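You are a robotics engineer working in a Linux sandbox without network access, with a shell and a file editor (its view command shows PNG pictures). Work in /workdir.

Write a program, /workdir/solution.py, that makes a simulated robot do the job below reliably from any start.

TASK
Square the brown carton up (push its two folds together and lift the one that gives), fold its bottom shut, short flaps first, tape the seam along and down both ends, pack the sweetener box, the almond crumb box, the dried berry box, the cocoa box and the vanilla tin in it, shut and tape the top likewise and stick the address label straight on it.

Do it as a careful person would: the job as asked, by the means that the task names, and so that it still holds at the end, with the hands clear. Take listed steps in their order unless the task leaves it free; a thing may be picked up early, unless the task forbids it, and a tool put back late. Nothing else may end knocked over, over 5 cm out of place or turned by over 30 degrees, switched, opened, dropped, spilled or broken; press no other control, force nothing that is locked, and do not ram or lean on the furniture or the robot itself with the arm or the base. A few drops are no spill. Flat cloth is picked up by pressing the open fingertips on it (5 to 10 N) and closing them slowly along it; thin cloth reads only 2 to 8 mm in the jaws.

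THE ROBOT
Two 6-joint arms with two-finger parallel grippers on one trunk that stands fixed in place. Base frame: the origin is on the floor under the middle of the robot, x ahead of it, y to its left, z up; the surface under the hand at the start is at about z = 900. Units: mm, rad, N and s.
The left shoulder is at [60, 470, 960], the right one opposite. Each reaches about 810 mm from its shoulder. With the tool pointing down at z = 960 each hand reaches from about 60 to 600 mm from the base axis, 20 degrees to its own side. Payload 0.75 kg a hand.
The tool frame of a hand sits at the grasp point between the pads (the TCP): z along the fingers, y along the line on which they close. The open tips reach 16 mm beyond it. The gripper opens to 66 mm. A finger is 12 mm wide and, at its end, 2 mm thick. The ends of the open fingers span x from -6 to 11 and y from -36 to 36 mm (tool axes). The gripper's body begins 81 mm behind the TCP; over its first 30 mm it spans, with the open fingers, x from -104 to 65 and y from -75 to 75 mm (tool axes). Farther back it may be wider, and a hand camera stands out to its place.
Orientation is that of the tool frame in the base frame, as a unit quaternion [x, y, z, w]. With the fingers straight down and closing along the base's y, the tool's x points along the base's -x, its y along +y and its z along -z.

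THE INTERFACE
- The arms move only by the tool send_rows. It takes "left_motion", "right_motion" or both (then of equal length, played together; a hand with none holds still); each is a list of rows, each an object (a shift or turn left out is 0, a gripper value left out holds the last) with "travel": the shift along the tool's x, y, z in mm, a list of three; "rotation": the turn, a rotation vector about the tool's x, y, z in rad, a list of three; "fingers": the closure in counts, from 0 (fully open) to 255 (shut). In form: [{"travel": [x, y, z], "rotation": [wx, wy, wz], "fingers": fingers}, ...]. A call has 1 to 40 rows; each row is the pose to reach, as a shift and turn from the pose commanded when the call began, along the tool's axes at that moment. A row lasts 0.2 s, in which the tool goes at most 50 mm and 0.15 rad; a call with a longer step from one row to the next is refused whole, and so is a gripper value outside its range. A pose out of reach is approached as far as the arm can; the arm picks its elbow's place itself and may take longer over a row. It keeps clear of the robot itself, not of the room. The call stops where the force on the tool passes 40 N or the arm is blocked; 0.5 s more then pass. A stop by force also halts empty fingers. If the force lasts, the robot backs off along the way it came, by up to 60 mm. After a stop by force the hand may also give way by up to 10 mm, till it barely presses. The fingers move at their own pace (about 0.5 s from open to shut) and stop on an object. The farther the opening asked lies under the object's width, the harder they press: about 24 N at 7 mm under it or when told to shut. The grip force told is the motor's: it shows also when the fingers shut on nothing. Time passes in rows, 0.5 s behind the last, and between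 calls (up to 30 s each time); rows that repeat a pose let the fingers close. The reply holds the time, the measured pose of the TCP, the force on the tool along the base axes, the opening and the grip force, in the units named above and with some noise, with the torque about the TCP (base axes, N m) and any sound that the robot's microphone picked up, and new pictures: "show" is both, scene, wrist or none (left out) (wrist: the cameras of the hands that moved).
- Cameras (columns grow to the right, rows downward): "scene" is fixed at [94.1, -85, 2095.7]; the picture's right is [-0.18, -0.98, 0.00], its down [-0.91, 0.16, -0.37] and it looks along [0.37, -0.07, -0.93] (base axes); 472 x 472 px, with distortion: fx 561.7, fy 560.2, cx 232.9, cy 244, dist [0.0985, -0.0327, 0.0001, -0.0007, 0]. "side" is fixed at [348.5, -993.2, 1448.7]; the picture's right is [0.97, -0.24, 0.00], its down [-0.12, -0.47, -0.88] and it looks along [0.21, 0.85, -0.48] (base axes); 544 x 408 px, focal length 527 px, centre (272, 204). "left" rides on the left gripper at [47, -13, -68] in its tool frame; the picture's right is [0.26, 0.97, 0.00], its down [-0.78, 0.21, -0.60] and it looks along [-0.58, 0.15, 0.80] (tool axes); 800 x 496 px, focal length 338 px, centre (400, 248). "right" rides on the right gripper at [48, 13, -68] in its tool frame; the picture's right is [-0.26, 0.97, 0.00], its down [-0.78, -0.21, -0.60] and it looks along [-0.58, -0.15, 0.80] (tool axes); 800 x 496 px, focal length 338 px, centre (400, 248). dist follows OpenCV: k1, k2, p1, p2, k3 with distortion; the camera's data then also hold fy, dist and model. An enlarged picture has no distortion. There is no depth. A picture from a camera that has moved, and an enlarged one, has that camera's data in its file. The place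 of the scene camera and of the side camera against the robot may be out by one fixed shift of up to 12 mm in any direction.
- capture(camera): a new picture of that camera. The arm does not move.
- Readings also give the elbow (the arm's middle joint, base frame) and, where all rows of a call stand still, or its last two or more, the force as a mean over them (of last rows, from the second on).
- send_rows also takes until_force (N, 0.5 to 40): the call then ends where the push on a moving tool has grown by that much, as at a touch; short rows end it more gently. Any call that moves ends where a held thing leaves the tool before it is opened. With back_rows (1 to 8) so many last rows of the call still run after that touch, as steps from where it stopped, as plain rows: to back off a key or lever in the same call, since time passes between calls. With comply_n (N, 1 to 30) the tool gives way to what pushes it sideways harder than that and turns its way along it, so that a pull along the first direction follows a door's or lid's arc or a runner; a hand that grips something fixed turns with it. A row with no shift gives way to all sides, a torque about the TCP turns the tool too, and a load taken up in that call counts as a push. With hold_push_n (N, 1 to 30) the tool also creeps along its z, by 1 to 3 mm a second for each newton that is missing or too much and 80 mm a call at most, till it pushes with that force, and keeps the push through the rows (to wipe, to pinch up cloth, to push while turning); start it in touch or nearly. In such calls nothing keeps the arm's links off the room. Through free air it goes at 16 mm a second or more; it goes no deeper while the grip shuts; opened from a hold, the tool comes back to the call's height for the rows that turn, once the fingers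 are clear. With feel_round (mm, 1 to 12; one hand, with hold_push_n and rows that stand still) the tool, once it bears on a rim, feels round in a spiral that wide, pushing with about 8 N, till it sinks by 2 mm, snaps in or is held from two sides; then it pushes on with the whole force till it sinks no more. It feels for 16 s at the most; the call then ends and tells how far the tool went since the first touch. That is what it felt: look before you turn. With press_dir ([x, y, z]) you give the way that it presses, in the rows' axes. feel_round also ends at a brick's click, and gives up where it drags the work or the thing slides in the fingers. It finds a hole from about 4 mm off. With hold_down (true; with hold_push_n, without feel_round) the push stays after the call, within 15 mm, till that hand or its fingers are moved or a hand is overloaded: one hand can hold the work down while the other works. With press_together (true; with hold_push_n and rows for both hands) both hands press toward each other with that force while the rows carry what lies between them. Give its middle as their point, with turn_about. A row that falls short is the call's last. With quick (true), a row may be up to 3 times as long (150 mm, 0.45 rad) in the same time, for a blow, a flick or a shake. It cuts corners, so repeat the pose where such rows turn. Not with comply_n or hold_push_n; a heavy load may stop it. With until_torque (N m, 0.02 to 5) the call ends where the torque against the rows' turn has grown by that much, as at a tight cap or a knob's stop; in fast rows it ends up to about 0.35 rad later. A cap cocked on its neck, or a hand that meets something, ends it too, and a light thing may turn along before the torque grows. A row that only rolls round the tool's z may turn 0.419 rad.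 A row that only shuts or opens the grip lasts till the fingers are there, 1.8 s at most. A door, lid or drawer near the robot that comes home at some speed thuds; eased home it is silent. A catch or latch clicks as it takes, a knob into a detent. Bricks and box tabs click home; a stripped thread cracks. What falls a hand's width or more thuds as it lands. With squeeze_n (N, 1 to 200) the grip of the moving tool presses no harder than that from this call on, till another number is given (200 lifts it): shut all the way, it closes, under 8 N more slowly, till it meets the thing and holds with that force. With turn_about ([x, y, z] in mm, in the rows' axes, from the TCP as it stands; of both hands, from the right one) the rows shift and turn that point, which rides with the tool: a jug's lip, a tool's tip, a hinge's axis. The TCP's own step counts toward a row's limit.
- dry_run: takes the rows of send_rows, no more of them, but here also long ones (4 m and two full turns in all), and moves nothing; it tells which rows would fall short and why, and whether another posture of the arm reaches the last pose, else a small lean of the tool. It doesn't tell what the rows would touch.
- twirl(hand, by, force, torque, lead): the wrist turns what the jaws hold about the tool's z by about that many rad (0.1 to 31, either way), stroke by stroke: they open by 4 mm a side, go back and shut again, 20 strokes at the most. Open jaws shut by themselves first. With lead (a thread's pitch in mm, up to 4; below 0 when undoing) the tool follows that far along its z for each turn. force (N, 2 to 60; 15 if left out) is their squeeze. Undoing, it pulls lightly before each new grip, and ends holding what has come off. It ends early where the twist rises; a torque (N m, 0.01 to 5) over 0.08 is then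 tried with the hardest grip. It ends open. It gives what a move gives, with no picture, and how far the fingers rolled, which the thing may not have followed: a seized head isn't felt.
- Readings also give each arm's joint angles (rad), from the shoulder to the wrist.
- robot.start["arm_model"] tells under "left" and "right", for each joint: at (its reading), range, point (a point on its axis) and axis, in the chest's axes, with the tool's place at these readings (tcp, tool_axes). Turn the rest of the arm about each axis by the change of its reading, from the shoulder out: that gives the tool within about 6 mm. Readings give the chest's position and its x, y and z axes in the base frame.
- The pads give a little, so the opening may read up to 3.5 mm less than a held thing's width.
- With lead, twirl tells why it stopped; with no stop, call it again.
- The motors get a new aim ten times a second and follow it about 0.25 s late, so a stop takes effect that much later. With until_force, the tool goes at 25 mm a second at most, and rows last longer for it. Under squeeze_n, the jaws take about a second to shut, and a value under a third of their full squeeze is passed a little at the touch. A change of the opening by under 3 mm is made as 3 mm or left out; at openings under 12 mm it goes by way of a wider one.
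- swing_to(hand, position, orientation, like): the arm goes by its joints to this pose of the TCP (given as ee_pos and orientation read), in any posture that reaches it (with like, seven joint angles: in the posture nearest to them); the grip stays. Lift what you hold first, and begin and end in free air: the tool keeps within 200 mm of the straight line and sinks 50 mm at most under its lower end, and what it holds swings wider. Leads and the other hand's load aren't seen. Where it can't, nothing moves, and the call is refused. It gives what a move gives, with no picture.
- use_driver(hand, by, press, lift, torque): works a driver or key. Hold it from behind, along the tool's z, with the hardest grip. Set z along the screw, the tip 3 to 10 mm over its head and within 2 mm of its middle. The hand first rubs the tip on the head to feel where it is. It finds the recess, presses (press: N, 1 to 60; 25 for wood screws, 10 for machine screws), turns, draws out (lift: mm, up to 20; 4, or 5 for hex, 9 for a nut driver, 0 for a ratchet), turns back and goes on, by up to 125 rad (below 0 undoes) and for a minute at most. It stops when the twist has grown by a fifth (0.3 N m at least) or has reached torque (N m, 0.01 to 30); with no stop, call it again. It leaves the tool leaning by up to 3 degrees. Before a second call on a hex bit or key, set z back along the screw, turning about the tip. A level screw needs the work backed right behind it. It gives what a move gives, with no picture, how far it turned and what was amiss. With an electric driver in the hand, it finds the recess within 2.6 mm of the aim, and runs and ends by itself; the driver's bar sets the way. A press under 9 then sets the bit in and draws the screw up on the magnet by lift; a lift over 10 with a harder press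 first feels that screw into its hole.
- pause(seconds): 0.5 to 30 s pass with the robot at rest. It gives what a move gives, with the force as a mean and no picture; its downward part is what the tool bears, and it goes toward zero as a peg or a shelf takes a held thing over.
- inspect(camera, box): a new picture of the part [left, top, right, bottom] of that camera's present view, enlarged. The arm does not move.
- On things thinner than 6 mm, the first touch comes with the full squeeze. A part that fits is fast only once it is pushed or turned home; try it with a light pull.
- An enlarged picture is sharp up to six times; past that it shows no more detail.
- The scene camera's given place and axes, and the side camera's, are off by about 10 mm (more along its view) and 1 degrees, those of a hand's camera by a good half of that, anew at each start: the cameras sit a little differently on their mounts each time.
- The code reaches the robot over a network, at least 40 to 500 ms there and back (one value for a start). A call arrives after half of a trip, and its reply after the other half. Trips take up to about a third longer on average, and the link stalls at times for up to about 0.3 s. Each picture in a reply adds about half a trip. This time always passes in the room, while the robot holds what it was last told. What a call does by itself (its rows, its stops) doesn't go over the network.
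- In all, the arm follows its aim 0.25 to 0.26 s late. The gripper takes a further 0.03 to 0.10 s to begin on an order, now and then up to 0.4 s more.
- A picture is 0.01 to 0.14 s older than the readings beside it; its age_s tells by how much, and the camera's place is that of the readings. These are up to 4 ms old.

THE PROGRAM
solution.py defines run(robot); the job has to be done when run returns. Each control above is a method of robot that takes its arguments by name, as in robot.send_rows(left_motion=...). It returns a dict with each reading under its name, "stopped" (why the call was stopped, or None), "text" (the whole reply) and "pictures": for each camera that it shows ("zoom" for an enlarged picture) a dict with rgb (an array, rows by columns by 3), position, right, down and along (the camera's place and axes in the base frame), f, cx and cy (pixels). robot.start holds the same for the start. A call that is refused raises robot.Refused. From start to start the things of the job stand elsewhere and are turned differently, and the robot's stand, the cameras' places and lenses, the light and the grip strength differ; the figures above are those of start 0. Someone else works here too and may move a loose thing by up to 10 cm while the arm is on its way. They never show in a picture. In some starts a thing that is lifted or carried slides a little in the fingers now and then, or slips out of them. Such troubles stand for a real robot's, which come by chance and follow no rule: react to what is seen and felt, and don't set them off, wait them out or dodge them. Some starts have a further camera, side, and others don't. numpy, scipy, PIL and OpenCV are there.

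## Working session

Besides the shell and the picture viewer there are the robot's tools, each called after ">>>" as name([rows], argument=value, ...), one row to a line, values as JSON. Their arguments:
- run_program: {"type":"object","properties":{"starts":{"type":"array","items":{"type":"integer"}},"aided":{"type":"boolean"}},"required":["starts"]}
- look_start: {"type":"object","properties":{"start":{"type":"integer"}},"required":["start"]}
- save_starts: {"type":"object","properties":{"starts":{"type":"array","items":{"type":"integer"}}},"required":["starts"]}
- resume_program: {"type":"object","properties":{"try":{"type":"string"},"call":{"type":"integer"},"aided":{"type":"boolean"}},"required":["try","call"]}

Start 0 reads:
t: 0.0
left_ee_pos: [273.9, 629.9, 1118.2]
left_orientation: [0.0, 1.0, -0.005, -0.008]
left_wrist_force: [-0.4, 0.3, 0.3]
left_wrist_torque: [0.02, 0.0, -0.01]
left_grip_width: 66.0
left_finger_force: 0.0
left_joint angles: [-0.642, -0.276, 0.0, 1.67, 0.0, 1.768, -0.642]
left_elbow: [40.0, 455.1, 1265.1]
right_ee_pos: [312.2, -166.2, 1123.6]
right_orientation: [-0.001, 1.0, -0.007, -0.006]
right_wrist_force: [0.3, 0.4, -0.1]
right_wrist_torque: [-0.03, 0.04, 0.01]
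right_grip_width: 66.0
right_finger_force: 0.0
right_joint angles: [0.878, 0.168, 0.0, 1.143, 0.002, 1.85, 0.874]
right_elbow: [128.9, -386.0, 1245.9]
chest position: [0.0, -0.1, 959.9]
chest axes: [[1.0, -0.0002, 0.0], [0.0002, 1.0, 0.0], [0.0, 0.0, 1.0]]
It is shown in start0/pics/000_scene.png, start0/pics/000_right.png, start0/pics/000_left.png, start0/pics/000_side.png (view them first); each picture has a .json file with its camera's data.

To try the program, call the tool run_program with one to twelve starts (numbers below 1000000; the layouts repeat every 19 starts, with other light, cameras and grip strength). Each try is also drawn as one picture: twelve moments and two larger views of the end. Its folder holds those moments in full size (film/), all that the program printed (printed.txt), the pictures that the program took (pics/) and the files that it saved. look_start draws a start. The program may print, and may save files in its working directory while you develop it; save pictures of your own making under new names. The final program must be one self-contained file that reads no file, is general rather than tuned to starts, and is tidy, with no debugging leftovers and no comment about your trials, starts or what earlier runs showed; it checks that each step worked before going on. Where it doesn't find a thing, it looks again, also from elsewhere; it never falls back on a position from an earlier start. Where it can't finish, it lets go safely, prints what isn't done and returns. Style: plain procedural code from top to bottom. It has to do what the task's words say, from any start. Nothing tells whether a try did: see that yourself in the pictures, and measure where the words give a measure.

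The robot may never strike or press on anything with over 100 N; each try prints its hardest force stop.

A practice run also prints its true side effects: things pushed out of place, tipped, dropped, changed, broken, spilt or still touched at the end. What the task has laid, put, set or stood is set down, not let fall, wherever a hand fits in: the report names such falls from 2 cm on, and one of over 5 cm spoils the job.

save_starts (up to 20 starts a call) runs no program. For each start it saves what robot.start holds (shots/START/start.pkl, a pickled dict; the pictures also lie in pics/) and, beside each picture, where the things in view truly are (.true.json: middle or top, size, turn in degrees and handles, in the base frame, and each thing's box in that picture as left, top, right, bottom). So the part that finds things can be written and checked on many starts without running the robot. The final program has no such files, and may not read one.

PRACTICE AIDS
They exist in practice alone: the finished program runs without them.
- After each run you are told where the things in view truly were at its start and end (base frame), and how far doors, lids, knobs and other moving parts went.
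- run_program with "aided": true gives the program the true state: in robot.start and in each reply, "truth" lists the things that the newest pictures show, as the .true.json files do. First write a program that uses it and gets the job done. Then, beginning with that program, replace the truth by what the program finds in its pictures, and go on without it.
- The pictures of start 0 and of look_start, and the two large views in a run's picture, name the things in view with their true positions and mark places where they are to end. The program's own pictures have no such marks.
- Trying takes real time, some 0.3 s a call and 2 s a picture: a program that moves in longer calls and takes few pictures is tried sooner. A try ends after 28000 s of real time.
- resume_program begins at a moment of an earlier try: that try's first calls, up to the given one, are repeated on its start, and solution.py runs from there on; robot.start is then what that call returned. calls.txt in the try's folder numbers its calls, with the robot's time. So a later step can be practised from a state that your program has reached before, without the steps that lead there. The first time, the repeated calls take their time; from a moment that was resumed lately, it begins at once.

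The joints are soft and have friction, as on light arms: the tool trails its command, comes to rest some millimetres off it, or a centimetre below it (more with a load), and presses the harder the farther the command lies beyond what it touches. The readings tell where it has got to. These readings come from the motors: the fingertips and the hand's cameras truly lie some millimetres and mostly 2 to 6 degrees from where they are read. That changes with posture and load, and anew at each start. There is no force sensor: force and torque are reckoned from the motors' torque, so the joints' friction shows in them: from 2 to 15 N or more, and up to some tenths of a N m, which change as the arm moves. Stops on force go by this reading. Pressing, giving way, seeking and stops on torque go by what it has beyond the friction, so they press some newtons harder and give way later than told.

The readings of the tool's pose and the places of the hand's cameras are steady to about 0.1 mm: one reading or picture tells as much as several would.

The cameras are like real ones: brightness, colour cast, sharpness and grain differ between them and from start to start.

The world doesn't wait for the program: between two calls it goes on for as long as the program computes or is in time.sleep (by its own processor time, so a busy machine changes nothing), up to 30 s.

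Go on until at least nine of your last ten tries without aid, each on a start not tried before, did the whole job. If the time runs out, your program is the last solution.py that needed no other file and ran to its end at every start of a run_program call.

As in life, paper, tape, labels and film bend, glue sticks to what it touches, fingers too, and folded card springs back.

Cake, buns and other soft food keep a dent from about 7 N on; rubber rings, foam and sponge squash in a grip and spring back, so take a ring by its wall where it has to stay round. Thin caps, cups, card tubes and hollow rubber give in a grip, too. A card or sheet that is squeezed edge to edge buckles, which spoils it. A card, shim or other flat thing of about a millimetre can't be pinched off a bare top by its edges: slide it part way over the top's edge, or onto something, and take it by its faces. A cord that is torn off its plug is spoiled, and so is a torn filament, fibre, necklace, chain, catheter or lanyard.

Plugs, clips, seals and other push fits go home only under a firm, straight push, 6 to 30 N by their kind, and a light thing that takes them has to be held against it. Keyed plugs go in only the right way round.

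```bash
cd /workdir; ls -laR . | head -50; cat start0/pics/*.json; nproc; free -g; python3 -c "import cv2, scipy, numpy; print(cv2.__version__, scipy.__version__, numpy.__version__)"; python3 --version
```

```text
.:
total 16
drwxr-xr-x  4 agent agent 4096 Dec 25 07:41 .
drwxr-xr-x 22 root  root  4096 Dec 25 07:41 ..
drwxr-xr-x  2 agent agent 4096 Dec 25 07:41 pics
drwxr-xr-x  3 agent agent 4096 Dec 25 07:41 start0

./pics:
total 8
drwxr-xr-x 2 agent agent 4096 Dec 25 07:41 .
drwxr-xr-x 4 agent agent 4096 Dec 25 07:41 ..

./start0:
total 12
drwxr-xr-x 3 agent agent 4096 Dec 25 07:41 .
drwxr-xr-x 4 agent agent 4096 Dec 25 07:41 ..
drwxr-xr-x 2 agent agent 4096 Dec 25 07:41 pics

./start0/pics:
total 1868
drwxr-xr-x 2 agent agent   4096 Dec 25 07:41 .
drwxr-xr-x 3 agent agent   4096 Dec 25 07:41 ..
-rw-r--r-- 1 agent agent    196 Jan  1  1970 000_left.json
-rw-r--r-- 1 agent agent 598333 Jan  1  1970 000_left.png
-rw-r--r-- 1 agent agent    199 Jan  1  1970 000_right.json
-rw-r--r-- 1 agent agent 586717 Jan  1  1970 000_right.png
-rw-r--r-- 1 agent agent    274 Jan  1  1970 000_scene.json
-rw-r--r-- 1 agent agent 354860 Jan  1  1970 000_scene.png
-rw-r--r-- 1 agent agent    195 Jan  1  1970 000_side.json
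-rw-r--r-- 1 agent agent 337216 Jan  1  1970 000_side.png
{"position": [226.7, 618.7, 1187.0], "right": [-0.2561, 0.9666, -0.008], "down": [0.7848, 0.2128, 0.5821], "along": [0.5644, 0.1428, -0.8131], "f": 338.4, "cx": 400.0, "cy": 248.0, "age_s": 0.025}{"position": [266.5, -153.5, 1191.8], "right": [0.2545, 0.9669, -0.0169], "down": [0.7829, -0.1958, 0.5905], "along": [0.5677, -0.1635, -0.8069], "f": 338.4, "cx": 400.0, "cy": 248.0, "age_s": 0.042}{"position": [94.1, -85.0, 2095.7], "right": [-0.1757, -0.9844, 0.0], "down": [-0.9133, 0.163, -0.3731], "along": [0.3673, -0.0655, -0.9278], "f": 561.7, "cx": 232.9, "cy": 244.0, "fy": 560.2, "dist": [0.0985, -0.0327, 0.0001, -0.0007, 0], "model": "radial", "age_s": 0.098}{"position": [348.5, -993.2, 1448.7], "right": [0.9711, -0.2385, 0.0], "down": [-0.1154, -0.4698, -0.8752], "along": [0.2087, 0.85, -0.4837], "f": 526.8, "cx": 272.0, "cy": 204.0, "age_s": 0.123}2
               total        used        free      shared  buff/cache   available
Mem:               3           0           3           0           0           3
Swap:              0           0           0
4.12.0 1.16.1 2.3.5
Python 3.13.15
```

View /workdir/start0/pics/000_scene.png

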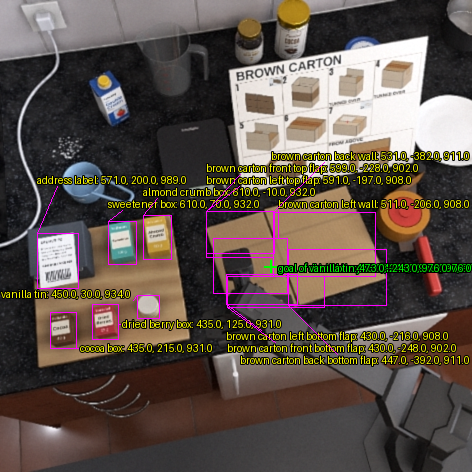

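View /workdir/start0/pics/000_side.png

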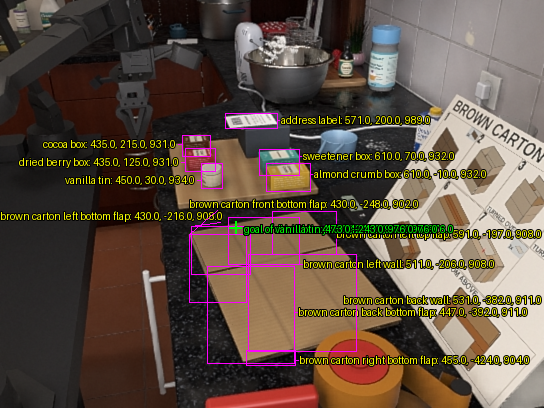

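View /workdir/start0/pics/000_left.png

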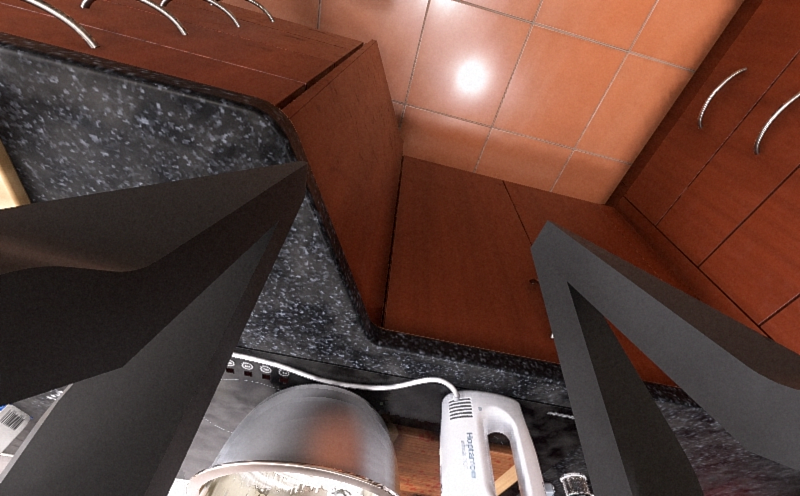

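View /workdir/start0/pics/000_right.png

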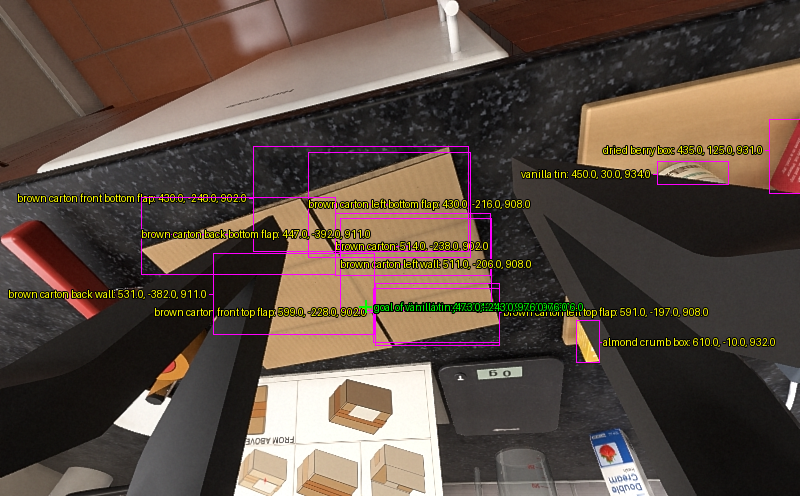

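>>> save_starts(starts=[0,1,2,3,4,5,6,7,8,9,10,11,12,13,14,15,16,17,18])

```text
shots/0: start.pkl, pics/000_scene.true.json, pics/000_right.true.json, pics/000_left.true.json, pics/000_side.true.json
shots/1: start.pkl, pics/000_scene.true.json, pics/000_right.true.json, pics/000_left.true.json, pics/000_side.true.json
shots/2: start.pkl, pics/000_scene.true.json, pics/000_right.true.json, pics/000_left.true.json, pics/000_side.true.json
shots/3: start.pkl, pics/000_scene.true.json, pics/000_right.true.json, pics/000_left.true.json, pics/000_side.true.json
shots/4: start.pkl, pics/000_scene.true.json, pics/000_right.true.json, pics/000_left.true.json, pics/000_side.true.json
shots/5: start.pkl, pics/000_scene.true.json, pics/000_right.true.json, pics/000_left.true.json, pics/000_side.true.json
shots/6: start.pkl, pics/000_scene.true.json, pics/000_right.true.json, pics/000_left.true.json, pics/000_side.true.json
shots/7: start.pkl, pics/000_scene.true.json, pics/000_right.true.json, pics/000_left.true.json, pics/000_side.true.json
shots/8: start.pkl, pics/000_scene.true.json, pics/000_right.true.json, pics/000_left.true.json, pics/000_side.true.json
shots/9: start.pkl, pics/000_scene.true.json, pics/000_right.true.json, pics/000_left.true.json, pics/000_side.true.json
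shots/10: start.pkl, pics/000_scene.true.json, pics/000_right.true.json, pics/000_left.true.json, pics/000_side.true.json
shots/11: start.pkl, pics/000_scene.true.json, pics/000_right.true.json, pics/000_left.true.json, pics/000_side.true.json
shots/12: start.pkl, pics/000_scene.true.json, pics/000_right.true.json, pics/000_left.true.json, pics/000_side.true.json
shots/13: start.pkl, pics/000_scene.true.json, pics/000_right.true.json, pics/000_left.true.json, pics/000_side.true.json
shots/14: start.pkl, pics/000_scene.true.json, pics/000_right.true.json, pics/000_left.true.json, pics/000_side.true.json
shots/15: start.pkl, pics/000_scene.true.json, pics/000_right.true.json, pics/000_left.true.json, pics/000_side.true.json
shots/16: start.pkl, pics/000_scene.true.json, pics/000_right.true.json, pics/000_left.true.json, pics/000_side.true.json
shots/17: start.pkl, pics/000_scene.true.json, pics/000_right.true.json, pics/000_left.true.json, pics/000_side.true.json
shots/18: start.pkl, pics/000_scene.true.json, pics/000_right.true.json, pics/000_left.true.json, pics/000_side.true.json
```

```bash
cd /workdir; ls -R shots/0; python3 -c "
import pickle,json,pprint
d=pickle.load(open('shots/0/start.pkl','rb'))
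for k,v in d.items():
    if k=='pictures':
        for c,p in v.items(): print(c,{a:(b.shape if hasattr(b,'shape') and b.ndim>1 else b) for a,b in p.items()})
    else: print(k,':',v)
"; for c in scene side; do python3 -c "
import json
d=json.load(open('shots/0/pics/000_$c.true.json'))
print(type(d))
for t in (d if isinstance(d,list) else d.items()): print(t)
"; done
```

```text
shots/0:
pics
start.pkl

shots/0/pics:
000_left.json
000_left.png
000_left.true.json
000_right.json
000_right.png
000_right.true.json
000_scene.json
000_scene.png
000_scene.true.json
000_side.json
000_side.png
000_side.true.json
stopped : None
text : t: 0.0
left_ee_pos: [273.9, 629.9, 1118.2]
left_orientation: [0.0, 1.0, -0.005, -0.008]
left_wrist_force: [-0.4, 0.3, 0.3]
left_wrist_torque: [0.02, 0.0, -0.01]
left_grip_width: 66.0
left_finger_force: 0.0
left_joint angles: [-0.642, -0.276, 0.0, 1.67, 0.0, 1.768, -0.642]
left_elbow: [40.0, 455.1, 1265.1]
right_ee_pos: [312.2, -166.2, 1123.6]
right_orientation: [-0.001, 1.0, -0.007, -0.006]
right_wrist_force: [0.3, 0.4, -0.1]
right_wrist_torque: [-0.03, 0.04, 0.01]
right_grip_width: 66.0
right_finger_force: 0.0
right_joint angles: [0.878, 0.168, 0.0, 1.143, 0.002, 1.85, 0.874]
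right_elbow: [128.9, -386.0, 1245.9]
chest position: [0.0, -0.1, 959.9]
chest axes: [[1.0, -0.0002, 0.0], [0.0002, 1.0, 0.0], [0.0, 0.0, 1.0]]
t : 0.0
left_ee_pos : [273.9, 629.9, 1118.2]
left_orientation : [0.0, 1.0, -0.005, -0.008]
left_wrist_force : [-0.4, 0.3, 0.3]
left_wrist_torque : [0.02, 0.0, -0.01]
left_grip_width : 66.0
left_finger_force : 0.0
left_joint angles : [-0.642, -0.276, 0.0, 1.67, 0.0, 1.768, -0.642]
left_elbow : [40.0, 455.1, 1265.1]
right_ee_pos : [312.2, -166.2, 1123.6]
right_orientation : [-0.001, 1.0, -0.007, -0.006]
right_wrist_force : [0.3, 0.4, -0.1]
right_wrist_torque : [-0.03, 0.04, 0.01]
right_grip_width : 66.0
right_finger_force : 0.0
right_joint angles : [0.878, 0.168, 0.0, 1.143, 0.002, 1.85, 0.874]
right_elbow : [128.9, -386.0, 1245.9]
chest position : [0.0, -0.1, 959.9]
chest axes : [[1.0, -0.0002, 0.0], [0.0002, 1.0, 0.0], [0.0, 0.0, 1.0]]
scene {'position': array([  94.1,  -85. , 2095.7]), 'right': array([-0.1757, -0.9844,  0.    ]), 'down': array([-0.9133,  0.163 , -0.3731]), 'along': array([ 0.3673, -0.0655, -0.9278]), 'f': 561.7, 'cx': 232.9, 'cy': 244.0, 'fy': 560.2, 'dist': array([ 0.0985, -0.0327,  0.0001, -0.0007,  0.    ]), 'model': 'radial', 'age_s': 0.098, 'rgb': (472, 472, 3)}
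right {'position': array([ 266.5, -153.5, 1191.8]), 'right': array([ 0.2545,  0.9669, -0.0169]), 'down': array([ 0.7829, -0.1958,  0.5905]), 'along': array([ 0.5677, -0.1635, -0.8069]), 'f': 338.4, 'cx': 400.0, 'cy': 248.0, 'age_s': 0.042, 'rgb': (496, 800, 3)}
left {'position': array([ 226.7,  618.7, 1187. ]), 'right': array([-0.2561,  0.9666, -0.008 ]), 'down': array([0.7848, 0.2128, 0.5821]), 'along': array([ 0.5644,  0.1428, -0.8131]), 'f': 338.4, 'cx': 400.0, 'cy': 248.0, 'age_s': 0.025, 'rgb': (496, 800, 3)}
side {'position': array([ 348.5, -993.2, 1448.7]), 'right': array([ 0.9711, -0.2385,  0.    ]), 'down': array([-0.1154, -0.4698, -0.8752]), 'along': array([ 0.2087,  0.85  , -0.4837]), 'f': 526.8, 'cx': 272.0, 'cy': 204.0, 'age_s': 0.123, 'rgb': (408, 544, 3)}
arm_model : {'left': {'at': [-0.64158, -0.27611, 0.0, 1.66958, -0.0007, 1.76767, -0.64193], 'range': [[-3.05433, 3.05433], [-1.81514, 1.22173], [0.0, 0.0], [0.03491, 3.10669], [-3.05433, 3.05433], [-1.8326, 2.19911], [-3.05433, 3.05433]], 'point': [[60.0, 470.0, -48.1], [60.0, 470.0, 0.0], [60.0, 470.0, 0.0], [40.4, 455.3, 304.9], [198.1, 573.2, 340.2], [276.9, 632.1, 357.8], [275.3, 630.9, 253.1]], 'axis': [[0.0, 0.0, -1.0], [-0.5985, 0.8011, 0.0], [0.0, 0.0, 0.0], [-0.5985, 0.8011, 0.0], [-0.7886, -0.5891, -0.1765], [-0.5986, 0.801, 0.0007], [0.016, 0.011, 0.9998]], 'slides': [False, False, False, False, False, False, False], 'tcp': [273.8, 629.9, 158.1], 'tool_axes': [[-0.9999, -0.0006, 0.0152], [-0.0008, 0.9999, -0.011], [-0.0152, -0.011, -0.9998]]}, 'right': {'at': [0.87755, 0.16703, 0.0, 1.14249, 0.00105, 1.84987, 0.87493], 'range': [[-3.05433, 3.05433], [-1.81514, 1.22173], [0.0, 0.0], [0.03491, 3.10669], [-3.05433, 3.05433], [-1.8326, 2.19911], [-3.05433, 3.05433]], 'point': [[60.0, -470.0, -48.0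], [60.0, -470.0, 0.0], [60.0, -470.0, 0.0], [129.4, -386.5, 285.9], [252.9, -237.8, 337.6], [314.6, -163.5, 363.4], [313.3, -164.9, 258.6]], 'axis': [[0.0, 0.0, 1.0], [-0.7692, 0.639, 0.0], [0.0, 0.0, 0.0], [-0.7692, 0.639, 0.0], [0.6174, 0.7431, 0.2582], [-0.7693, 0.6388, 0.001], [-0.0123, -0.0131, -0.9998]], 'slides': [False, False, False, False, False, False, False], 'tcp': [312.3, -166.2, 163.7], 'tool_axes': [[-0.9999, -0.0021, 0.0115], [-0.0023, 0.9999, -0.0131], [-0.0115, -0.0131, -0.9998]]}}
<class 'dict'>
('time_s', 0.0)
('things', [{'name': 'brown carton', 'centre': [514.0, -238.0, 902.0], 'size': [210.0, 96.0, 4.0], 'yaw': -83.0, 'tilt': 0, 'foot_top_z': [900.0, 903.0]}, {'name': 'sweetener box', 'centre': [610.0, 70.0, 932.0], 'size': [48.0, 85.0, 36.0], 'yaw': -90.0, 'tilt': 0, 'foot_top_z': [914.0, 950.0], 'box': [108, 221, 136, 264]}, {'name': 'brown carton inside', 'top': [473.0, -243.0, 976.0], 'size': [198.0, 133.0], 'yaw': -83.0}, {'name': 'almond crumb box', 'centre': [610.0, -10.0, 932.0], 'size': [48.0, 85.0, 36.0], 'yaw': -90.0, 'tilt': 0, 'foot_top_z': [914.0, 950.0], 'box': [143, 215, 171, 259]}, {'name': 'dried berry box', 'centre': [435.0, 125.0, 931.0], 'size': [42.0, 62.0, 34.0], 'yaw': -90.0, 'tilt': 0, 'foot_top_z': [914.0, 948.0], 'box': [92, 304, 118, 339]}, {'name': 'cocoa box', 'centre': [435.0, 215.0, 931.0], 'size': [42.0, 62.0, 34.0], 'yaw': -90.0, 'tilt': 0, 'foot_top_z': [914.0, 948.0], 'box': [50, 312, 76, 348]}, {'name': 'vanilla tin', 'centre': [450.0, 30.0, 934.0], 'size': [43.0, 43.0, 40.0], 'yaw': -90.0, 'tilt': 0, 'foot_top_z': [914.0, 954.0], 'box': [137, 295, 159, 318]}, {'name': 'address label', 'centre': [571.0, 200.0, 989.0], 'size': [76.0, 114.0, 0.0], 'yaw': -90.0, 'tilt': 0, 'foot_top_z': [988.0, 990.0], 'box': [37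, 233, 78, 288]}, {'name': 'brown carton left bottom flap', 'centre': [430.0, -216.0, 908.0], 'handles': [[404.0, -242.0, 909.0]], 'moves': 'turns', 'axis': [0.12, -0.99, 0.03], 'pivot': [467.0, -211.0, 908.0], 'now': 0.0, 'shut_open': [90.0, 0.0], 'box': [226, 274, 297, 304]}, {'name': 'brown carton front bottom flap', 'centre': [430.0, -248.0, 902.0], 'handles': [[398.0, -218.0, 902.0]], 'moves': 'turns', 'axis': [-0.12, 0.99, 0.0], 'pivot': [467.0, -244.0, 902.0], 'now': 0.0, 'shut_open': [90.0, 0.0], 'box': [227, 276, 324, 307]}, {'name': 'brown carton left wall', 'centre': [511.0, -206.0, 908.0], 'moves': 'turns', 'axis': [-0.99, -0.12, 0.0], 'pivot': [519.0, -278.0, 909.0], 'now': 2.0, 'shut_open': [90.0, 0.0], 'box': [213, 238, 287, 293]}, {'name': 'brown carton back bottom flap', 'centre': [447.0, -392.0, 911.0], 'handles': [[422.0, -429.0, 911.0]], 'moves': 'turns', 'axis': [0.12, -0.99, 0.0], 'pivot': [484.0, -388.0, 911.0], 'now': 0.0, 'shut_open': [90.0, 0.0], 'box': [288, 249, 386, 305]}, {'name': 'brown carton left top flap', 'centre': [591.0, -197.0, 908.0], 'handles': [[620.0, -193.0, 908.0]], 'moves': 'turns', 'axis': [-0.12, 0.99, -0.03], 'pivot': [555.0, -201.0, 908.0], 'now': 0.0, 'shut_open': [90.0, 0.0], 'box': [206, 211, 273, 257]}, {'name': 'brown carton right bottom flap', 'centre': [455.0, -424.0, 904.0], 'handles': [[423.0, -405.0, 903.0]], 'moves': 'turns', 'axis': [-0.12, 0.99, -0.03], 'pivot': [491.0, -420.0, 904.0], 'now': -0.0, 'shut_open': [90.0, 0.0]}, {'name': 'brown carton front top flap', 'centre': [599.0, -228.0, 902.0], 'handles': [[627.0, -225.0, 902.0]], 'moves': 'turns', 'axis': [0.12, -0.99, 0.0], 'pivot': [562.0, -233.0, 902.0], 'now': 0.0, 'shut_open': [90.0, 0.0], 'box': [206, 211, 274, 253]}, {'name': 'brown carton back wall',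 'centre': [531.0, -382.0, 911.0], 'moves': 'turns', 'axis': [-0.99, -0.12, 0.0], 'pivot': [544.0, -487.0, 909.0], 'now': 178.0, 'shut_open': [90.0, 0.0], 'box': [273, 212, 375, 276]}])
<class 'dict'>
('time_s', 0.0)
('things', [{'name': 'brown carton', 'centre': [514.0, -238.0, 902.0], 'size': [210.0, 96.0, 4.0], 'yaw': -83.0, 'tilt': 0, 'foot_top_z': [900.0, 903.0]}, {'name': 'sweetener box', 'centre': [610.0, 70.0, 932.0], 'size': [48.0, 85.0, 36.0], 'yaw': -90.0, 'tilt': 0, 'foot_top_z': [914.0, 950.0], 'box': [259, 149, 299, 175]}, {'name': 'brown carton inside', 'top': [473.0, -243.0, 976.0], 'size': [198.0, 133.0], 'yaw': -83.0}, {'name': 'almond crumb box', 'centre': [610.0, -10.0, 932.0], 'size': [48.0, 85.0, 36.0], 'yaw': -90.0, 'tilt': 0, 'foot_top_z': [914.0, 950.0], 'box': [266, 163, 310, 191]}, {'name': 'dried berry box', 'centre': [435.0, 125.0, 931.0], 'size': [42.0, 62.0, 34.0], 'yaw': -90.0, 'tilt': 0, 'foot_top_z': [914.0, 948.0], 'box': [185, 148, 215, 171]}, {'name': 'cocoa box', 'centre': [435.0, 215.0, 931.0], 'size': [42.0, 62.0, 34.0], 'yaw': -90.0, 'tilt': 0, 'foot_top_z': [914.0, 948.0], 'box': [182, 135, 210, 156]}, {'name': 'vanilla tin', 'centre': [450.0, 30.0, 934.0], 'size': [43.0, 43.0, 40.0], 'yaw': -90.0, 'tilt': 0, 'foot_top_z': [914.0, 954.0], 'box': [201, 163, 222, 188]}, {'name': 'address label', 'centre': [571.0, 200.0, 989.0], 'size': [76.0, 114.0, 0.0], 'yaw': -90.0, 'tilt': 0, 'foot_top_z': [988.0, 990.0], 'box': [225, 113, 277, 128]}, {'name': 'brown carton left bottom flap', 'centre': [430.0, -216.0, 908.0], 'handles': [[404.0, -242.0, 909.0]], 'moves': 'turns', 'axis': [0.12, -0.99, 0.03], 'pivot': [467.0, -211.0, 908.0], 'now': 0.0, 'shut_open': [90.0, 0.0], 'box': [191, 226, 250, 274]}, {'name': 'brown carton front bottom flap',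 'centre': [430.0, -248.0, 902.0], 'handles': [[398.0, -218.0, 902.0]], 'moves': 'turns', 'axis': [-0.12, 0.99, 0.0], 'pivot': [467.0, -244.0, 902.0], 'now': 0.0, 'shut_open': [90.0, 0.0], 'box': [189, 234, 246, 302]}, {'name': 'brown carton left wall', 'centre': [511.0, -206.0, 908.0], 'moves': 'turns', 'axis': [-0.99, -0.12, 0.0], 'pivot': [519.0, -278.0, 909.0], 'now': 2.0, 'shut_open': [90.0, 0.0], 'box': [228, 217, 299, 264]}, {'name': 'brown carton back bottom flap', 'centre': [447.0, -392.0, 911.0], 'handles': [[422.0, -429.0, 911.0]], 'moves': 'turns', 'axis': [0.12, -0.99, 0.0], 'pivot': [484.0, -388.0, 911.0], 'now': 0.0, 'shut_open': [90.0, 0.0], 'box': [207, 266, 294, 363]}, {'name': 'brown carton left top flap', 'centre': [591.0, -197.0, 908.0], 'handles': [[620.0, -193.0, 908.0]], 'moves': 'turns', 'axis': [-0.12, 0.99, -0.03], 'pivot': [555.0, -201.0, 908.0], 'now': 0.0, 'shut_open': [90.0, 0.0], 'box': [272, 211, 336, 254]}, {'name': 'brown carton right bottom flap', 'centre': [455.0, -424.0, 904.0], 'handles': [[423.0, -405.0, 903.0]], 'moves': 'turns', 'axis': [-0.12, 0.99, -0.03], 'pivot': [491.0, -420.0, 904.0], 'now': -0.0, 'shut_open': [90.0, 0.0], 'box': [246, 350, 295, 365]}, {'name': 'brown carton front top flap', 'centre': [599.0, -228.0, 902.0], 'handles': [[627.0, -225.0, 902.0]], 'moves': 'turns', 'axis': [0.12, -0.99, 0.0], 'pivot': [562.0, -233.0, 902.0], 'now': 0.0, 'shut_open': [90.0, 0.0]}, {'name': 'brown carton back wall', 'centre': [531.0, -382.0, 911.0], 'moves': 'turns', 'axis': [-0.99, -0.12, 0.0], 'pivot': [544.0, -487.0, 909.0], 'now': 178.0, 'shut_open': [90.0, 0.0], 'box': [248, 254, 356, 351]}])
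```

```bash
cd /workdir; cat > show_truth.py <<'E'
import json,sys,glob
for s in range(19):
    things={}
    for c in ['scene','side','left','right']:
        try: d=json.load(open(f'shots/{s}/pics/000_{c}.true.json'))
        except Exception as e: continue
        for t in d['things']: things.setdefault(t['name'],t)
    import pickle
    d=pickle.load(open(f'shots/{s}/start.pkl','rb'))
    print('==',s,list(d['pictures']),d['left_ee_pos'],d['right_ee_pos'],d['chest position'], d['pictures']['scene']['position'],d['pictures']['scene']['rgb'].shape,d['pictures']['scene']['f'])
    for n,t in things.items():
        if 'flap' in n or 'wall' in n: continue
        print('   ',n,t.get('centre',t.get('top')),t.get('size'),t.get('yaw'),t.get('foot_top_z'))
E
python3 show_truth.py
python3 -c "
from PIL import Image
ims=[Image.open(f'shots/{s}/pics/000_scene.png') for s in range(19)]
print([i.size for i in ims])
for k in range(0,19,6):
    W=Image.new('RGB',(3*640,2*640))
    for j,i in enumerate(ims[k:k+6]):
        W.paste(i.resize((640,int(640*i.size[1]/i.size[0])),Image.LANCZOS),((j%3)*640,(j//3)*640))
    W.save(f'pics/m{k}.png')
"
```

```text
== 0 ['scene', 'right', 'left', 'side'] [273.9, 629.9, 1118.2] [312.2, -166.2, 1123.6] [0.0, -0.1, 959.9] [  94.1  -85.  2095.7] (472, 472, 3) 561.7
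    brown carton [514.0, -238.0, 902.0] [210.0, 96.0, 4.0] -83.0 [900.0, 903.0]
    sweetener box [610.0, 70.0, 932.0] [48.0, 85.0, 36.0] -90.0 [914.0, 950.0]
    brown carton inside [473.0, -243.0, 976.0] [198.0, 133.0] -83.0 None
    almond crumb box [610.0, -10.0, 932.0] [48.0, 85.0, 36.0] -90.0 [914.0, 950.0]
    dried berry box [435.0, 125.0, 931.0] [42.0, 62.0, 34.0] -90.0 [914.0, 948.0]
    cocoa box [435.0, 215.0, 931.0] [42.0, 62.0, 34.0] -90.0 [914.0, 948.0]
    vanilla tin [450.0, 30.0, 934.0] [43.0, 43.0, 40.0] -90.0 [914.0, 954.0]
    address label [571.0, 200.0, 989.0] [76.0, 114.0, 0.0] -90.0 [988.0, 990.0]
== 1 ['scene', 'right', 'left', 'side'] [396.4, 471.8, 1117.4] [312.5, -165.7, 1123.6] [-0.2, -0.1, 960.1] [ 179.1 -321.3 2061.3] (472, 472, 3) 464.0
    brown carton [464.0, -244.0, 902.0] [210.0, 96.0, 4.0] -109.0 [900.0, 903.0]
    sweetener box [560.0, 20.0, 932.0] [48.0, 85.0, 36.0] -90.0 [914.0, 950.0]
    brown carton inside [424.0, -230.0, 976.0] [198.0, 133.0] -109.0 None
    almond crumb box [560.0, -60.0, 932.0] [48.0, 85.0, 36.0] -90.0 [914.0, 950.0]
    dried berry box [385.0, 75.0, 931.0] [42.0, 62.0, 34.0] -90.0 [914.0, 948.0]
    cocoa box [385.0, 165.0, 931.0] [42.0, 62.0, 34.0] -90.0 [914.0, 948.0]
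    vanilla tin [400.0, -20.0, 934.0] [43.0, 43.0, 40.0] -90.0 [914.0, 954.0]
    address label [521.0, 150.0, 989.0] [76.0, 114.0, 0.0] -90.0 [988.0, 990.0]
    beater [656.0, 659.0, 1045.0] [50.0, 50.0, 166.0] 1.0 [997.0, 1093.0]
    back left ring key [644.0, 459.0, 903.0] None None None
== 2 ['scene', 'right', 'left', 'side'] [371.0, 660.5, 1110.4] [296.7, -193.5, 1123.9] [0.1, -0.1, 959.9] [ 623.8 -123.3 2169.5] (472, 472, 3) 559.7
    brown carton [493.0, -273.0, 902.0] [210.0, 96.0, 4.0] -87.0 [900.0, 903.0]
    sweetener box [560.0, 20.0, 932.0] [48.0, 85.0, 36.0] -90.0 [914.0, 950.0]
    brown carton inside [451.0, -274.0, 976.0] [198.0, 133.0] -87.0 None
    almond crumb box [560.0, -60.0, 932.0] [48.0, 85.0, 36.0] -90.0 [914.0, 950.0]
    dried berry box [385.0, 75.0, 931.0] [42.0, 62.0, 34.0] -90.0 [914.0, 948.0]
    cocoa box [385.0, 165.0, 931.0] [42.0, 62.0, 34.0] -90.0 [914.0, 948.0]
    vanilla tin [400.0, -20.0, 934.0] [43.0, 43.0, 40.0] -90.0 [914.0, 954.0]
    address label [521.0, 150.0, 989.0] [76.0, 114.0, 0.0] -90.0 [988.0, 990.0]
    beater [656.0, 659.0, 1045.0] [50.0, 50.0, 166.0] 1.0 [997.0, 1093.0]
== 3 ['scene', 'right', 'left', 'side'] [272.9, 630.9, 1116.3] [264.2, -118.3, 1123.7] [-0.1, 0.0, 960.1] [ 138.8  -91.4 2109.6] (472, 472, 3) 560.0
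    brown carton [523.0, -230.0, 902.0] [210.0, 96.0, 4.0] -79.0 [900.0, 903.0]
    sweetener box [610.0, 70.0, 932.0] [48.0, 85.0, 36.0] -90.0 [914.0, 950.0]
    brown carton inside [482.0, -238.0, 976.0] [198.0, 133.0] -79.0 None
    almond crumb box [610.0, -10.0, 932.0] [48.0, 85.0, 36.0] -90.0 [914.0, 950.0]
    dried berry box [435.0, 125.0, 931.0] [42.0, 62.0, 34.0] -90.0 [914.0, 948.0]
    cocoa box [435.0, 215.0, 931.0] [42.0, 62.0, 34.0] -90.0 [914.0, 948.0]
    vanilla tin [450.0, 30.0, 934.0] [43.0, 43.0, 40.0] -90.0 [914.0, 954.0]
    address label [571.0, 200.0, 989.0] [76.0, 114.0, 0.0] -90.0 [988.0, 990.0]
    pastry board [520.0, 115.0, 907.0] [320.0, 300.0, 14.0] -90.0 [900.0, 914.0]
== 4 ['scene', 'right', 'left', 'side'] [270.5, 634.2, 1119.4] [307.6, -174.8, 1123.9] [-0.0, 0.1, 960.1] [ 186.7 -106.8 2125.3] (472, 472, 3) 552.1
    brown carton [504.0, -224.0, 902.0] [210.0, 96.0, 4.0] -106.0 [900.0, 903.0]
    sweetener box [610.0, 70.0, 932.0] [48.0, 85.0, 36.0] -90.0 [914.0, 950.0]
    brown carton inside [463.0, -212.0, 976.0] [198.0, 133.0] -106.0 None
    almond crumb box [610.0, -10.0, 932.0] [48.0, 85.0, 36.0] -90.0 [914.0, 950.0]
    dried berry box [435.0, 125.0, 931.0] [42.0, 62.0, 34.0] -90.0 [914.0, 948.0]
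    cocoa box [435.0, 215.0, 931.0] [42.0, 62.0, 34.0] -90.0 [914.0, 948.0]
    vanilla tin [450.0, 30.0, 934.0] [43.0, 43.0, 40.0] -90.0 [914.0, 954.0]
    address label [571.0, 200.0, 989.0] [76.0, 114.0, 0.0] -90.0 [988.0, 990.0]
== 5 ['scene', 'right', 'left', 'side'] [376.2, 651.9, 1112.2] [285.7, -209.6, 1124.2] [-0.1, -0.1, 960.0] [ 102.6 -109.2 2145.7] (472, 472, 3) 592.3
    brown carton [482.0, -299.0, 902.0] [210.0, 96.0, 4.0] -89.0 [900.0, 903.0]
    sweetener box [560.0, 20.0, 932.0] [48.0, 85.0, 36.0] -90.0 [914.0, 950.0]
    brown carton inside [440.0, -300.0, 976.0] [198.0, 133.0] -89.0 None
    almond crumb box [560.0, -60.0, 932.0] [48.0, 85.0, 36.0] -90.0 [914.0, 950.0]
    dried berry box [385.0, 75.0, 931.0] [42.0, 62.0, 34.0] -90.0 [914.0, 948.0]
    cocoa box [385.0, 165.0, 931.0] [42.0, 62.0, 34.0] -90.0 [914.0, 948.0]
    vanilla tin [400.0, -20.0, 934.0] [43.0, 43.0, 40.0] -90.0 [914.0, 954.0]
    address label [521.0, 150.0, 989.0] [76.0, 114.0, 0.0] -90.0 [988.0, 990.0]
    beater [656.0, 659.0, 1045.0] [50.0, 50.0, 166.0] 1.0 [997.0, 1093.0]
== 6 ['scene', 'right', 'left', 'side'] [278.2, 220.4, 1124.2] [300.1, -470.9, 1156.1] [-0.0, 0.2, 960.0] [ 192.6 -269.5 1939.3] (472, 472, 3) 449.5
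    brown carton [412.0, -75.0, 902.0] [210.0, 96.0, 4.0] -95.0 [900.0, 903.0]
    sweetener box [560.0, 220.0, 932.0] [48.0, 85.0, 36.0] -90.0 [914.0, 950.0]
    brown carton inside [370.0, -71.0, 976.0] [198.0, 133.0] -95.0 None
    almond crumb box [560.0, 140.0, 932.0] [48.0, 85.0, 36.0] -90.0 [914.0, 950.0]
    dried berry box [385.0, 275.0, 931.0] [42.0, 62.0, 34.0] -90.0 [914.0, 948.0]
    cocoa box [385.0, 365.0, 931.0] [42.0, 62.0, 34.0] -90.0 [914.0, 948.0]
    vanilla tin [400.0, 180.0, 934.0] [43.0, 43.0, 40.0] -90.0 [914.0, 954.0]
    address label [521.0, 350.0, 989.0] [76.0, 114.0, 0.0] -90.0 [988.0, 990.0]
    pastry board [470.0, 265.0, 907.0] [320.0, 300.0, 14.0] -90.0 [900.0, 914.0]
    red tape gun [467.0, -423.0, 929.0] [307.0, 125.0, 58.0] 0.0 [900.0, 958.0]
    label feeder [547.0, 350.0, 951.0] [120.0, 118.0, 75.0] -90.0 [914.0, 989.0]
== 7 ['scene', 'right', 'left', 'side'] [381.3, 642.1, 1112.3] [283.5, -212.2, 1124.3] [0.1, -0.1, 959.9] [ 376.9 -117.1 2196.3] (472, 472, 3) 440.2
    brown carton [412.0, -304.0, 902.0] [210.0, 96.0, 4.0] -60.0 [900.0, 903.0]
    sweetener box [560.0, 20.0, 932.0] [48.0, 85.0, 36.0] -90.0 [914.0, 950.0]
    brown carton inside [375.0, -325.0, 976.0] [198.0, 133.0] -60.0 None
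    almond crumb box [560.0, -60.0, 932.0] [48.0, 85.0, 36.0] -90.0 [914.0, 950.0]
    dried berry box [385.0, 75.0, 931.0] [42.0, 62.0, 34.0] -90.0 [914.0, 948.0]
    cocoa box [385.0, 165.0, 931.0] [42.0, 62.0, 34.0] -90.0 [914.0, 948.0]
    vanilla tin [400.0, -20.0, 934.0] [43.0, 43.0, 40.0] -90.0 [914.0, 954.0]
    address label [521.0, 150.0, 989.0] [76.0, 114.0, 0.0] -90.0 [988.0, 990.0]
    beater [656.0, 659.0, 1045.0] [50.0, 50.0, 166.0] 1.0 [997.0, 1093.0]
== 8 ['scene', 'right', 'left', 'side'] [396.2, 471.5, 1118.3] [305.3, -179.2, 1124.9] [0.1, 0.1, 959.9] [ 163.1 -281.1 2056.2] (472, 472, 3) 484.2
    brown carton [494.0, -268.0, 902.0] [210.0, 96.0, 4.0] -84.0 [900.0, 903.0]
    sweetener box [530.0, 5.0, 932.0] [48.0, 85.0, 36.0] -91.0 [914.0, 950.0]
    brown carton inside [452.0, -273.0, 976.0] [198.0, 133.0] -84.0 None
    almond crumb box [529.0, -75.0, 932.0] [48.0, 85.0, 36.0] -91.0 [914.0, 950.0]
    dried berry box [356.0, 62.0, 931.0] [42.0, 62.0, 34.0] -91.0 [914.0, 948.0]
    cocoa box [357.0, 152.0, 931.0] [42.0, 62.0, 34.0] -91.0 [914.0, 948.0]
    vanilla tin [370.0, -33.0, 934.0] [43.0, 43.0, 40.0] -91.0 [914.0, 954.0]
    address label [493.0, 135.0, 989.0] [76.0, 114.0, 0.0] -91.0 [988.0, 990.0]
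    beater [656.0, 659.0, 1045.0] [50.0, 50.0, 166.0] 1.0 [997.0, 1093.0]
    back left ring key [644.0, 459.0, 903.0] None None None
    front left ring key [644.0, 485.0, 903.0] None None None
    front right ring key [644.0, 433.0, 903.0] None None None
    back right ring key [644.0, 407.0, 903.0] None None None
== 9 ['scene', 'right', 'left', 'side'] [375.7, 652.3, 1112.5] [287.5, -206.9, 1124.4] [0.3, 0.1, 959.8] [  25.  -232.9 2112. ] (472, 472, 3) 532.8
    brown carton [440.0, -281.0, 902.0] [210.0, 96.0, 4.0] -70.0 [900.0, 903.0]
    sweetener box [560.0, 20.0, 932.0] [48.0, 85.0, 36.0] -90.0 [914.0, 950.0]
    brown carton inside [400.0, -295.0, 976.0] [198.0, 133.0] -70.0 None
    almond crumb box [560.0, -60.0, 932.0] [48.0, 85.0, 36.0] -90.0 [914.0, 950.0]
    dried berry box [385.0, 75.0, 931.0] [42.0, 62.0, 34.0] -90.0 [914.0, 948.0]
    cocoa box [385.0, 165.0, 931.0] [42.0, 62.0, 34.0] -90.0 [914.0, 948.0]
    vanilla tin [400.0, -20.0, 934.0] [43.0, 43.0, 40.0] -90.0 [914.0, 954.0]
    address label [521.0, 150.0, 989.0] [76.0, 114.0, 0.0] -90.0 [988.0, 990.0]
    beater [656.0, 659.0, 1045.0] [50.0, 50.0, 166.0] 1.0 [997.0, 1093.0]
== 10 ['scene', 'right', 'left', 'side'] [312.4, 166.4, 1123.3] [275.0, -87.6, 1122.2] [-0.1, -0.1, 960.1] [ 227.9 -379.6 1954.1] (472, 472, 3) 451.5
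    brown carton [417.0, -149.0, 902.0] [210.0, 96.0, 4.0] -79.0 [900.0, 903.0]
    sweetener box [560.0, 120.0, 932.0] [48.0, 85.0, 36.0] -90.0 [914.0, 950.0]
    brown carton inside [376.0, -157.0, 976.0] [198.0, 133.0] -79.0 None
    almond crumb box [560.0, 40.0, 932.0] [48.0, 85.0, 36.0] -90.0 [914.0, 950.0]
    dried berry box [385.0, 175.0, 931.0] [42.0, 62.0, 34.0] -90.0 [914.0, 948.0]
    cocoa box [385.0, 265.0, 931.0] [42.0, 62.0, 34.0] -90.0 [914.0, 948.0]
    vanilla tin [400.0, 80.0, 934.0] [43.0, 43.0, 40.0] -90.0 [914.0, 954.0]
    address label [521.0, 250.0, 989.0] [76.0, 114.0, 0.0] -90.0 [988.0, 990.0]
    pastry board [470.0, 165.0, 907.0] [320.0, 300.0, 14.0] -90.0 [900.0, 914.0]
    label feeder [547.0, 250.0, 951.0] [120.0, 118.0, 75.0] -90.0 [914.0, 989.0]
== 11 ['scene', 'right', 'left', 'side'] [265.5, 641.0, 1117.2] [264.0, -118.6, 1122.9] [-0.0, -0.0, 960.0] [ 146.9  -85.  2117.8] (472, 472, 3) 536.3
    brown carton [427.0, -237.0, 902.0] [210.0, 96.0, 4.0] -95.0 [900.0, 903.0]
    sweetener box [560.0, 120.0, 932.0] [48.0, 85.0, 36.0] -90.0 [914.0, 950.0]
    brown carton inside [386.0, -234.0, 976.0] [198.0, 133.0] -95.0 None
    almond crumb box [560.0, 40.0, 932.0] [48.0, 85.0, 36.0] -90.0 [914.0, 950.0]
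    dried berry box [385.0, 175.0, 931.0] [42.0, 62.0, 34.0] -90.0 [914.0, 948.0]
    cocoa box [385.0, 265.0, 931.0] [42.0, 62.0, 34.0] -90.0 [914.0, 948.0]
    vanilla tin [400.0, 80.0, 934.0] [43.0, 43.0, 40.0] -90.0 [914.0, 954.0]
    address label [521.0, 250.0, 989.0] [76.0, 114.0, 0.0] -90.0 [988.0, 990.0]
== 12 ['scene', 'right', 'left', 'side'] [264.9, 641.5, 1115.4] [265.7, -113.3, 1123.4] [-0.0, -0.1, 959.9] [  43.7  -17.9 2083.1] (472, 472, 3) 314.5
    brown carton [458.0, -230.0, 902.0] [210.0, 96.0, 4.0] -77.0 [900.0, 903.0]
    sweetener box [560.0, 120.0, 932.0] [48.0, 85.0, 36.0] -90.0 [914.0, 950.0]
    brown carton inside [417.0, -239.0, 976.0] [198.0, 133.0] -77.0 None
    almond crumb box [560.0, 40.0, 932.0] [48.0, 85.0, 36.0] -90.0 [914.0, 950.0]
    dried berry box [385.0, 175.0, 931.0] [42.0, 62.0, 34.0] -90.0 [914.0, 948.0]
    cocoa box [385.0, 265.0, 931.0] [42.0, 62.0, 34.0] -90.0 [914.0, 948.0]
    vanilla tin [400.0, 80.0, 934.0] [43.0, 43.0, 40.0] -90.0 [914.0, 954.0]
    address label [521.0, 250.0, 989.0] [76.0, 114.0, 0.0] -90.0 [988.0, 990.0]
== 13 ['scene', 'right', 'left', 'side'] [375.4, 652.8, 1113.7] [314.8, -276.1, 1124.3] [0.0, 0.0, 960.1] [ 479.6 -137.  2185.8] (472, 472, 3) 468.6
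    sweetener box [560.0, 20.0, 932.0] [48.0, 85.0, 36.0] -90.0 [914.0, 950.0]
    brown carton inside [432.0, -295.0, 976.0] [198.0, 133.0] -90.0 None
    almond crumb box [560.0, -60.0, 932.0] [48.0, 85.0, 36.0] -90.0 [914.0, 950.0]
    dried berry box [385.0, 75.0, 931.0] [42.0, 62.0, 34.0] -90.0 [914.0, 948.0]
    cocoa box [385.0, 165.0, 931.0] [42.0, 62.0, 34.0] -90.0 [914.0, 948.0]
    vanilla tin [400.0, -20.0, 934.0] [43.0, 43.0, 40.0] -90.0 [914.0, 954.0]
    address label [521.0, 150.0, 989.0] [76.0, 114.0, 0.0] -90.0 [988.0, 990.0]
    beater [656.0, 659.0, 1045.0] [50.0, 50.0, 166.0] 1.0 [997.0, 1093.0]
== 14 ['scene', 'right', 'left', 'side'] [257.7, 649.6, 1119.7] [271.2, -100.1, 1122.7] [-0.0, 0.1, 960.1] [ 559.   166.6 2131.7] (472, 472, 3) 331.5
    brown carton [474.0, -195.0, 902.0] [210.0, 96.0, 4.0] -90.0 [900.0, 903.0]
    sweetener box [560.0, 120.0, 932.0] [48.0, 85.0, 36.0] -90.0 [914.0, 950.0]
    brown carton inside [432.0, -195.0, 976.0] [198.0, 133.0] -90.0 None
    almond crumb box [560.0, 40.0, 932.0] [48.0, 85.0, 36.0] -90.0 [914.0, 950.0]
    dried berry box [385.0, 175.0, 931.0] [42.0, 62.0, 34.0] -90.0 [914.0, 948.0]
    cocoa box [385.0, 265.0, 931.0] [42.0, 62.0, 34.0] -90.0 [914.0, 948.0]
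    vanilla tin [400.0, 80.0, 934.0] [43.0, 43.0, 40.0] -90.0 [914.0, 954.0]
    address label [521.0, 250.0, 989.0] [76.0, 114.0, 0.0] -90.0 [988.0, 990.0]
== 15 ['scene', 'right', 'left', 'side'] [375.9, 652.7, 1114.2] [270.4, -228.7, 1168.6] [0.0, -0.0, 960.0] [ 535.7 -153.3 2177.7] (472, 472, 3) 532.6
    brown carton [474.0, -295.0, 902.0] [210.0, 96.0, 4.0] -90.0 [900.0, 903.0]
    sweetener box [560.0, 20.0, 932.0] [48.0, 85.0, 36.0] -90.0 [914.0, 950.0]
    brown carton inside [432.0, -295.0, 976.0] [198.0, 133.0] -90.0 None
    almond crumb box [560.0, -60.0, 932.0] [48.0, 85.0, 36.0] -90.0 [914.0, 950.0]
    dried berry box [385.0, 75.0, 931.0] [42.0, 62.0, 34.0] -90.0 [914.0, 948.0]
    cocoa box [385.0, 165.0, 931.0] [42.0, 62.0, 34.0] -90.0 [914.0, 948.0]
    vanilla tin [400.0, -20.0, 934.0] [43.0, 43.0, 40.0] -90.0 [914.0, 954.0]
    address label [521.0, 150.0, 989.0] [76.0, 114.0, 0.0] -90.0 [988.0, 990.0]
    beater [656.0, 659.0, 1045.0] [50.0, 50.0, 166.0] 1.0 [997.0, 1093.0]
    steel mixing bowl [723.0, 554.0, 973.0] [285.0, 285.0, 139.0] -90.0 [903.0, 1042.0]
== 16 ['scene', 'right', 'left', 'side'] [257.6, 649.8, 1119.4] [272.7, -97.6, 1122.5] [-0.1, -0.0, 960.0] [ 123.9  -29.9 2106.8] (472, 472, 3) 561.4
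    brown carton [475.0, -195.0, 902.0] [210.0, 96.0, 4.0] -90.0 [900.0, 903.0]
    sweetener box [560.0, 120.0, 932.0] [48.0, 85.0, 36.0] -90.0 [914.0, 950.0]
    brown carton inside [432.0, -195.0, 976.0] [198.0, 133.0] -90.0 None
    almond crumb box [560.0, 40.0, 932.0] [48.0, 85.0, 36.0] -90.0 [914.0, 950.0]
    dried berry box [385.0, 175.0, 931.0] [42.0, 62.0, 34.0] -90.0 [914.0, 948.0]
    cocoa box [385.0, 265.0, 931.0] [42.0, 62.0, 34.0] -90.0 [914.0, 948.0]
    vanilla tin [400.0, 80.0, 934.0] [43.0, 43.0, 40.0] -90.0 [914.0, 954.0]
    address label [521.0, 250.0, 989.0] [76.0, 114.0, 0.0] -90.0 [988.0, 990.0]
== 17 ['scene', 'right', 'left', 'side'] [375.6, 652.8, 1116.8] [289.8, -203.2, 1124.2] [0.0, 0.1, 960.1] [ 108.9 -260.4 2120.9] (472, 472, 3) 516.6
    brown carton [475.0, -295.0, 902.0] [210.0, 96.0, 4.0] -90.0 [900.0, 903.0]
    sweetener box [560.0, 20.0, 932.0] [48.0, 85.0, 36.0] -90.0 [914.0, 950.0]
    brown carton inside [432.0, -295.0, 976.0] [198.0, 133.0] -90.0 None
    almond crumb box [560.0, -60.0, 932.0] [48.0, 85.0, 36.0] -90.0 [914.0, 950.0]
    dried berry box [385.0, 75.0, 931.0] [42.0, 62.0, 34.0] -90.0 [914.0, 948.0]
    cocoa box [385.0, 165.0, 931.0] [42.0, 62.0, 34.0] -90.0 [914.0, 948.0]
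    vanilla tin [400.0, -20.0, 934.0] [43.0, 43.0, 40.0] -90.0 [914.0, 954.0]
    address label [521.0, 150.0, 989.0] [76.0, 114.0, 0.0] -90.0 [988.0, 990.0]
    beater [656.0, 659.0, 1045.0] [50.0, 50.0, 166.0] 1.0 [997.0, 1093.0]
== 18 ['scene', 'right', 'left', 'side'] [257.5, 650.2, 1119.6] [311.4, -168.2, 1123.5] [-0.1, 0.0, 959.8] [  75.7   28.3 2093.5] (472, 472, 3) 593.0
    brown carton [474.0, -195.0, 902.0] [210.0, 96.0, 4.0] -90.0 [900.0, 903.0]
    sweetener box [560.0, 120.0, 932.0] [48.0, 85.0, 36.0] -90.0 [914.0, 950.0]
    brown carton inside [432.0, -195.0, 976.0] [198.0, 133.0] -90.0 None
    almond crumb box [560.0, 40.0, 932.0] [48.0, 85.0, 36.0] -90.0 [914.0, 950.0]
    dried berry box [385.0, 175.0, 931.0] [42.0, 62.0, 34.0] -90.0 [914.0, 948.0]
    cocoa box [385.0, 265.0, 931.0] [42.0, 62.0, 34.0] -90.0 [914.0, 948.0]
    vanilla tin [400.0, 80.0, 934.0] [43.0, 43.0, 40.0] -90.0 [914.0, 954.0]
    address label [521.0, 250.0, 989.0] [76.0, 114.0, 0.0] -90.0 [988.0, 990.0]
[(472, 472), (472, 472), (472, 472), (472, 472), (472, 472), (472, 472), (472, 472), (472, 472), (472, 472), (472, 472), (472, 472), (472, 472), (472, 472), (472, 472), (472, 472), (472, 472), (472, 472), (472, 472), (472, 472)]
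```

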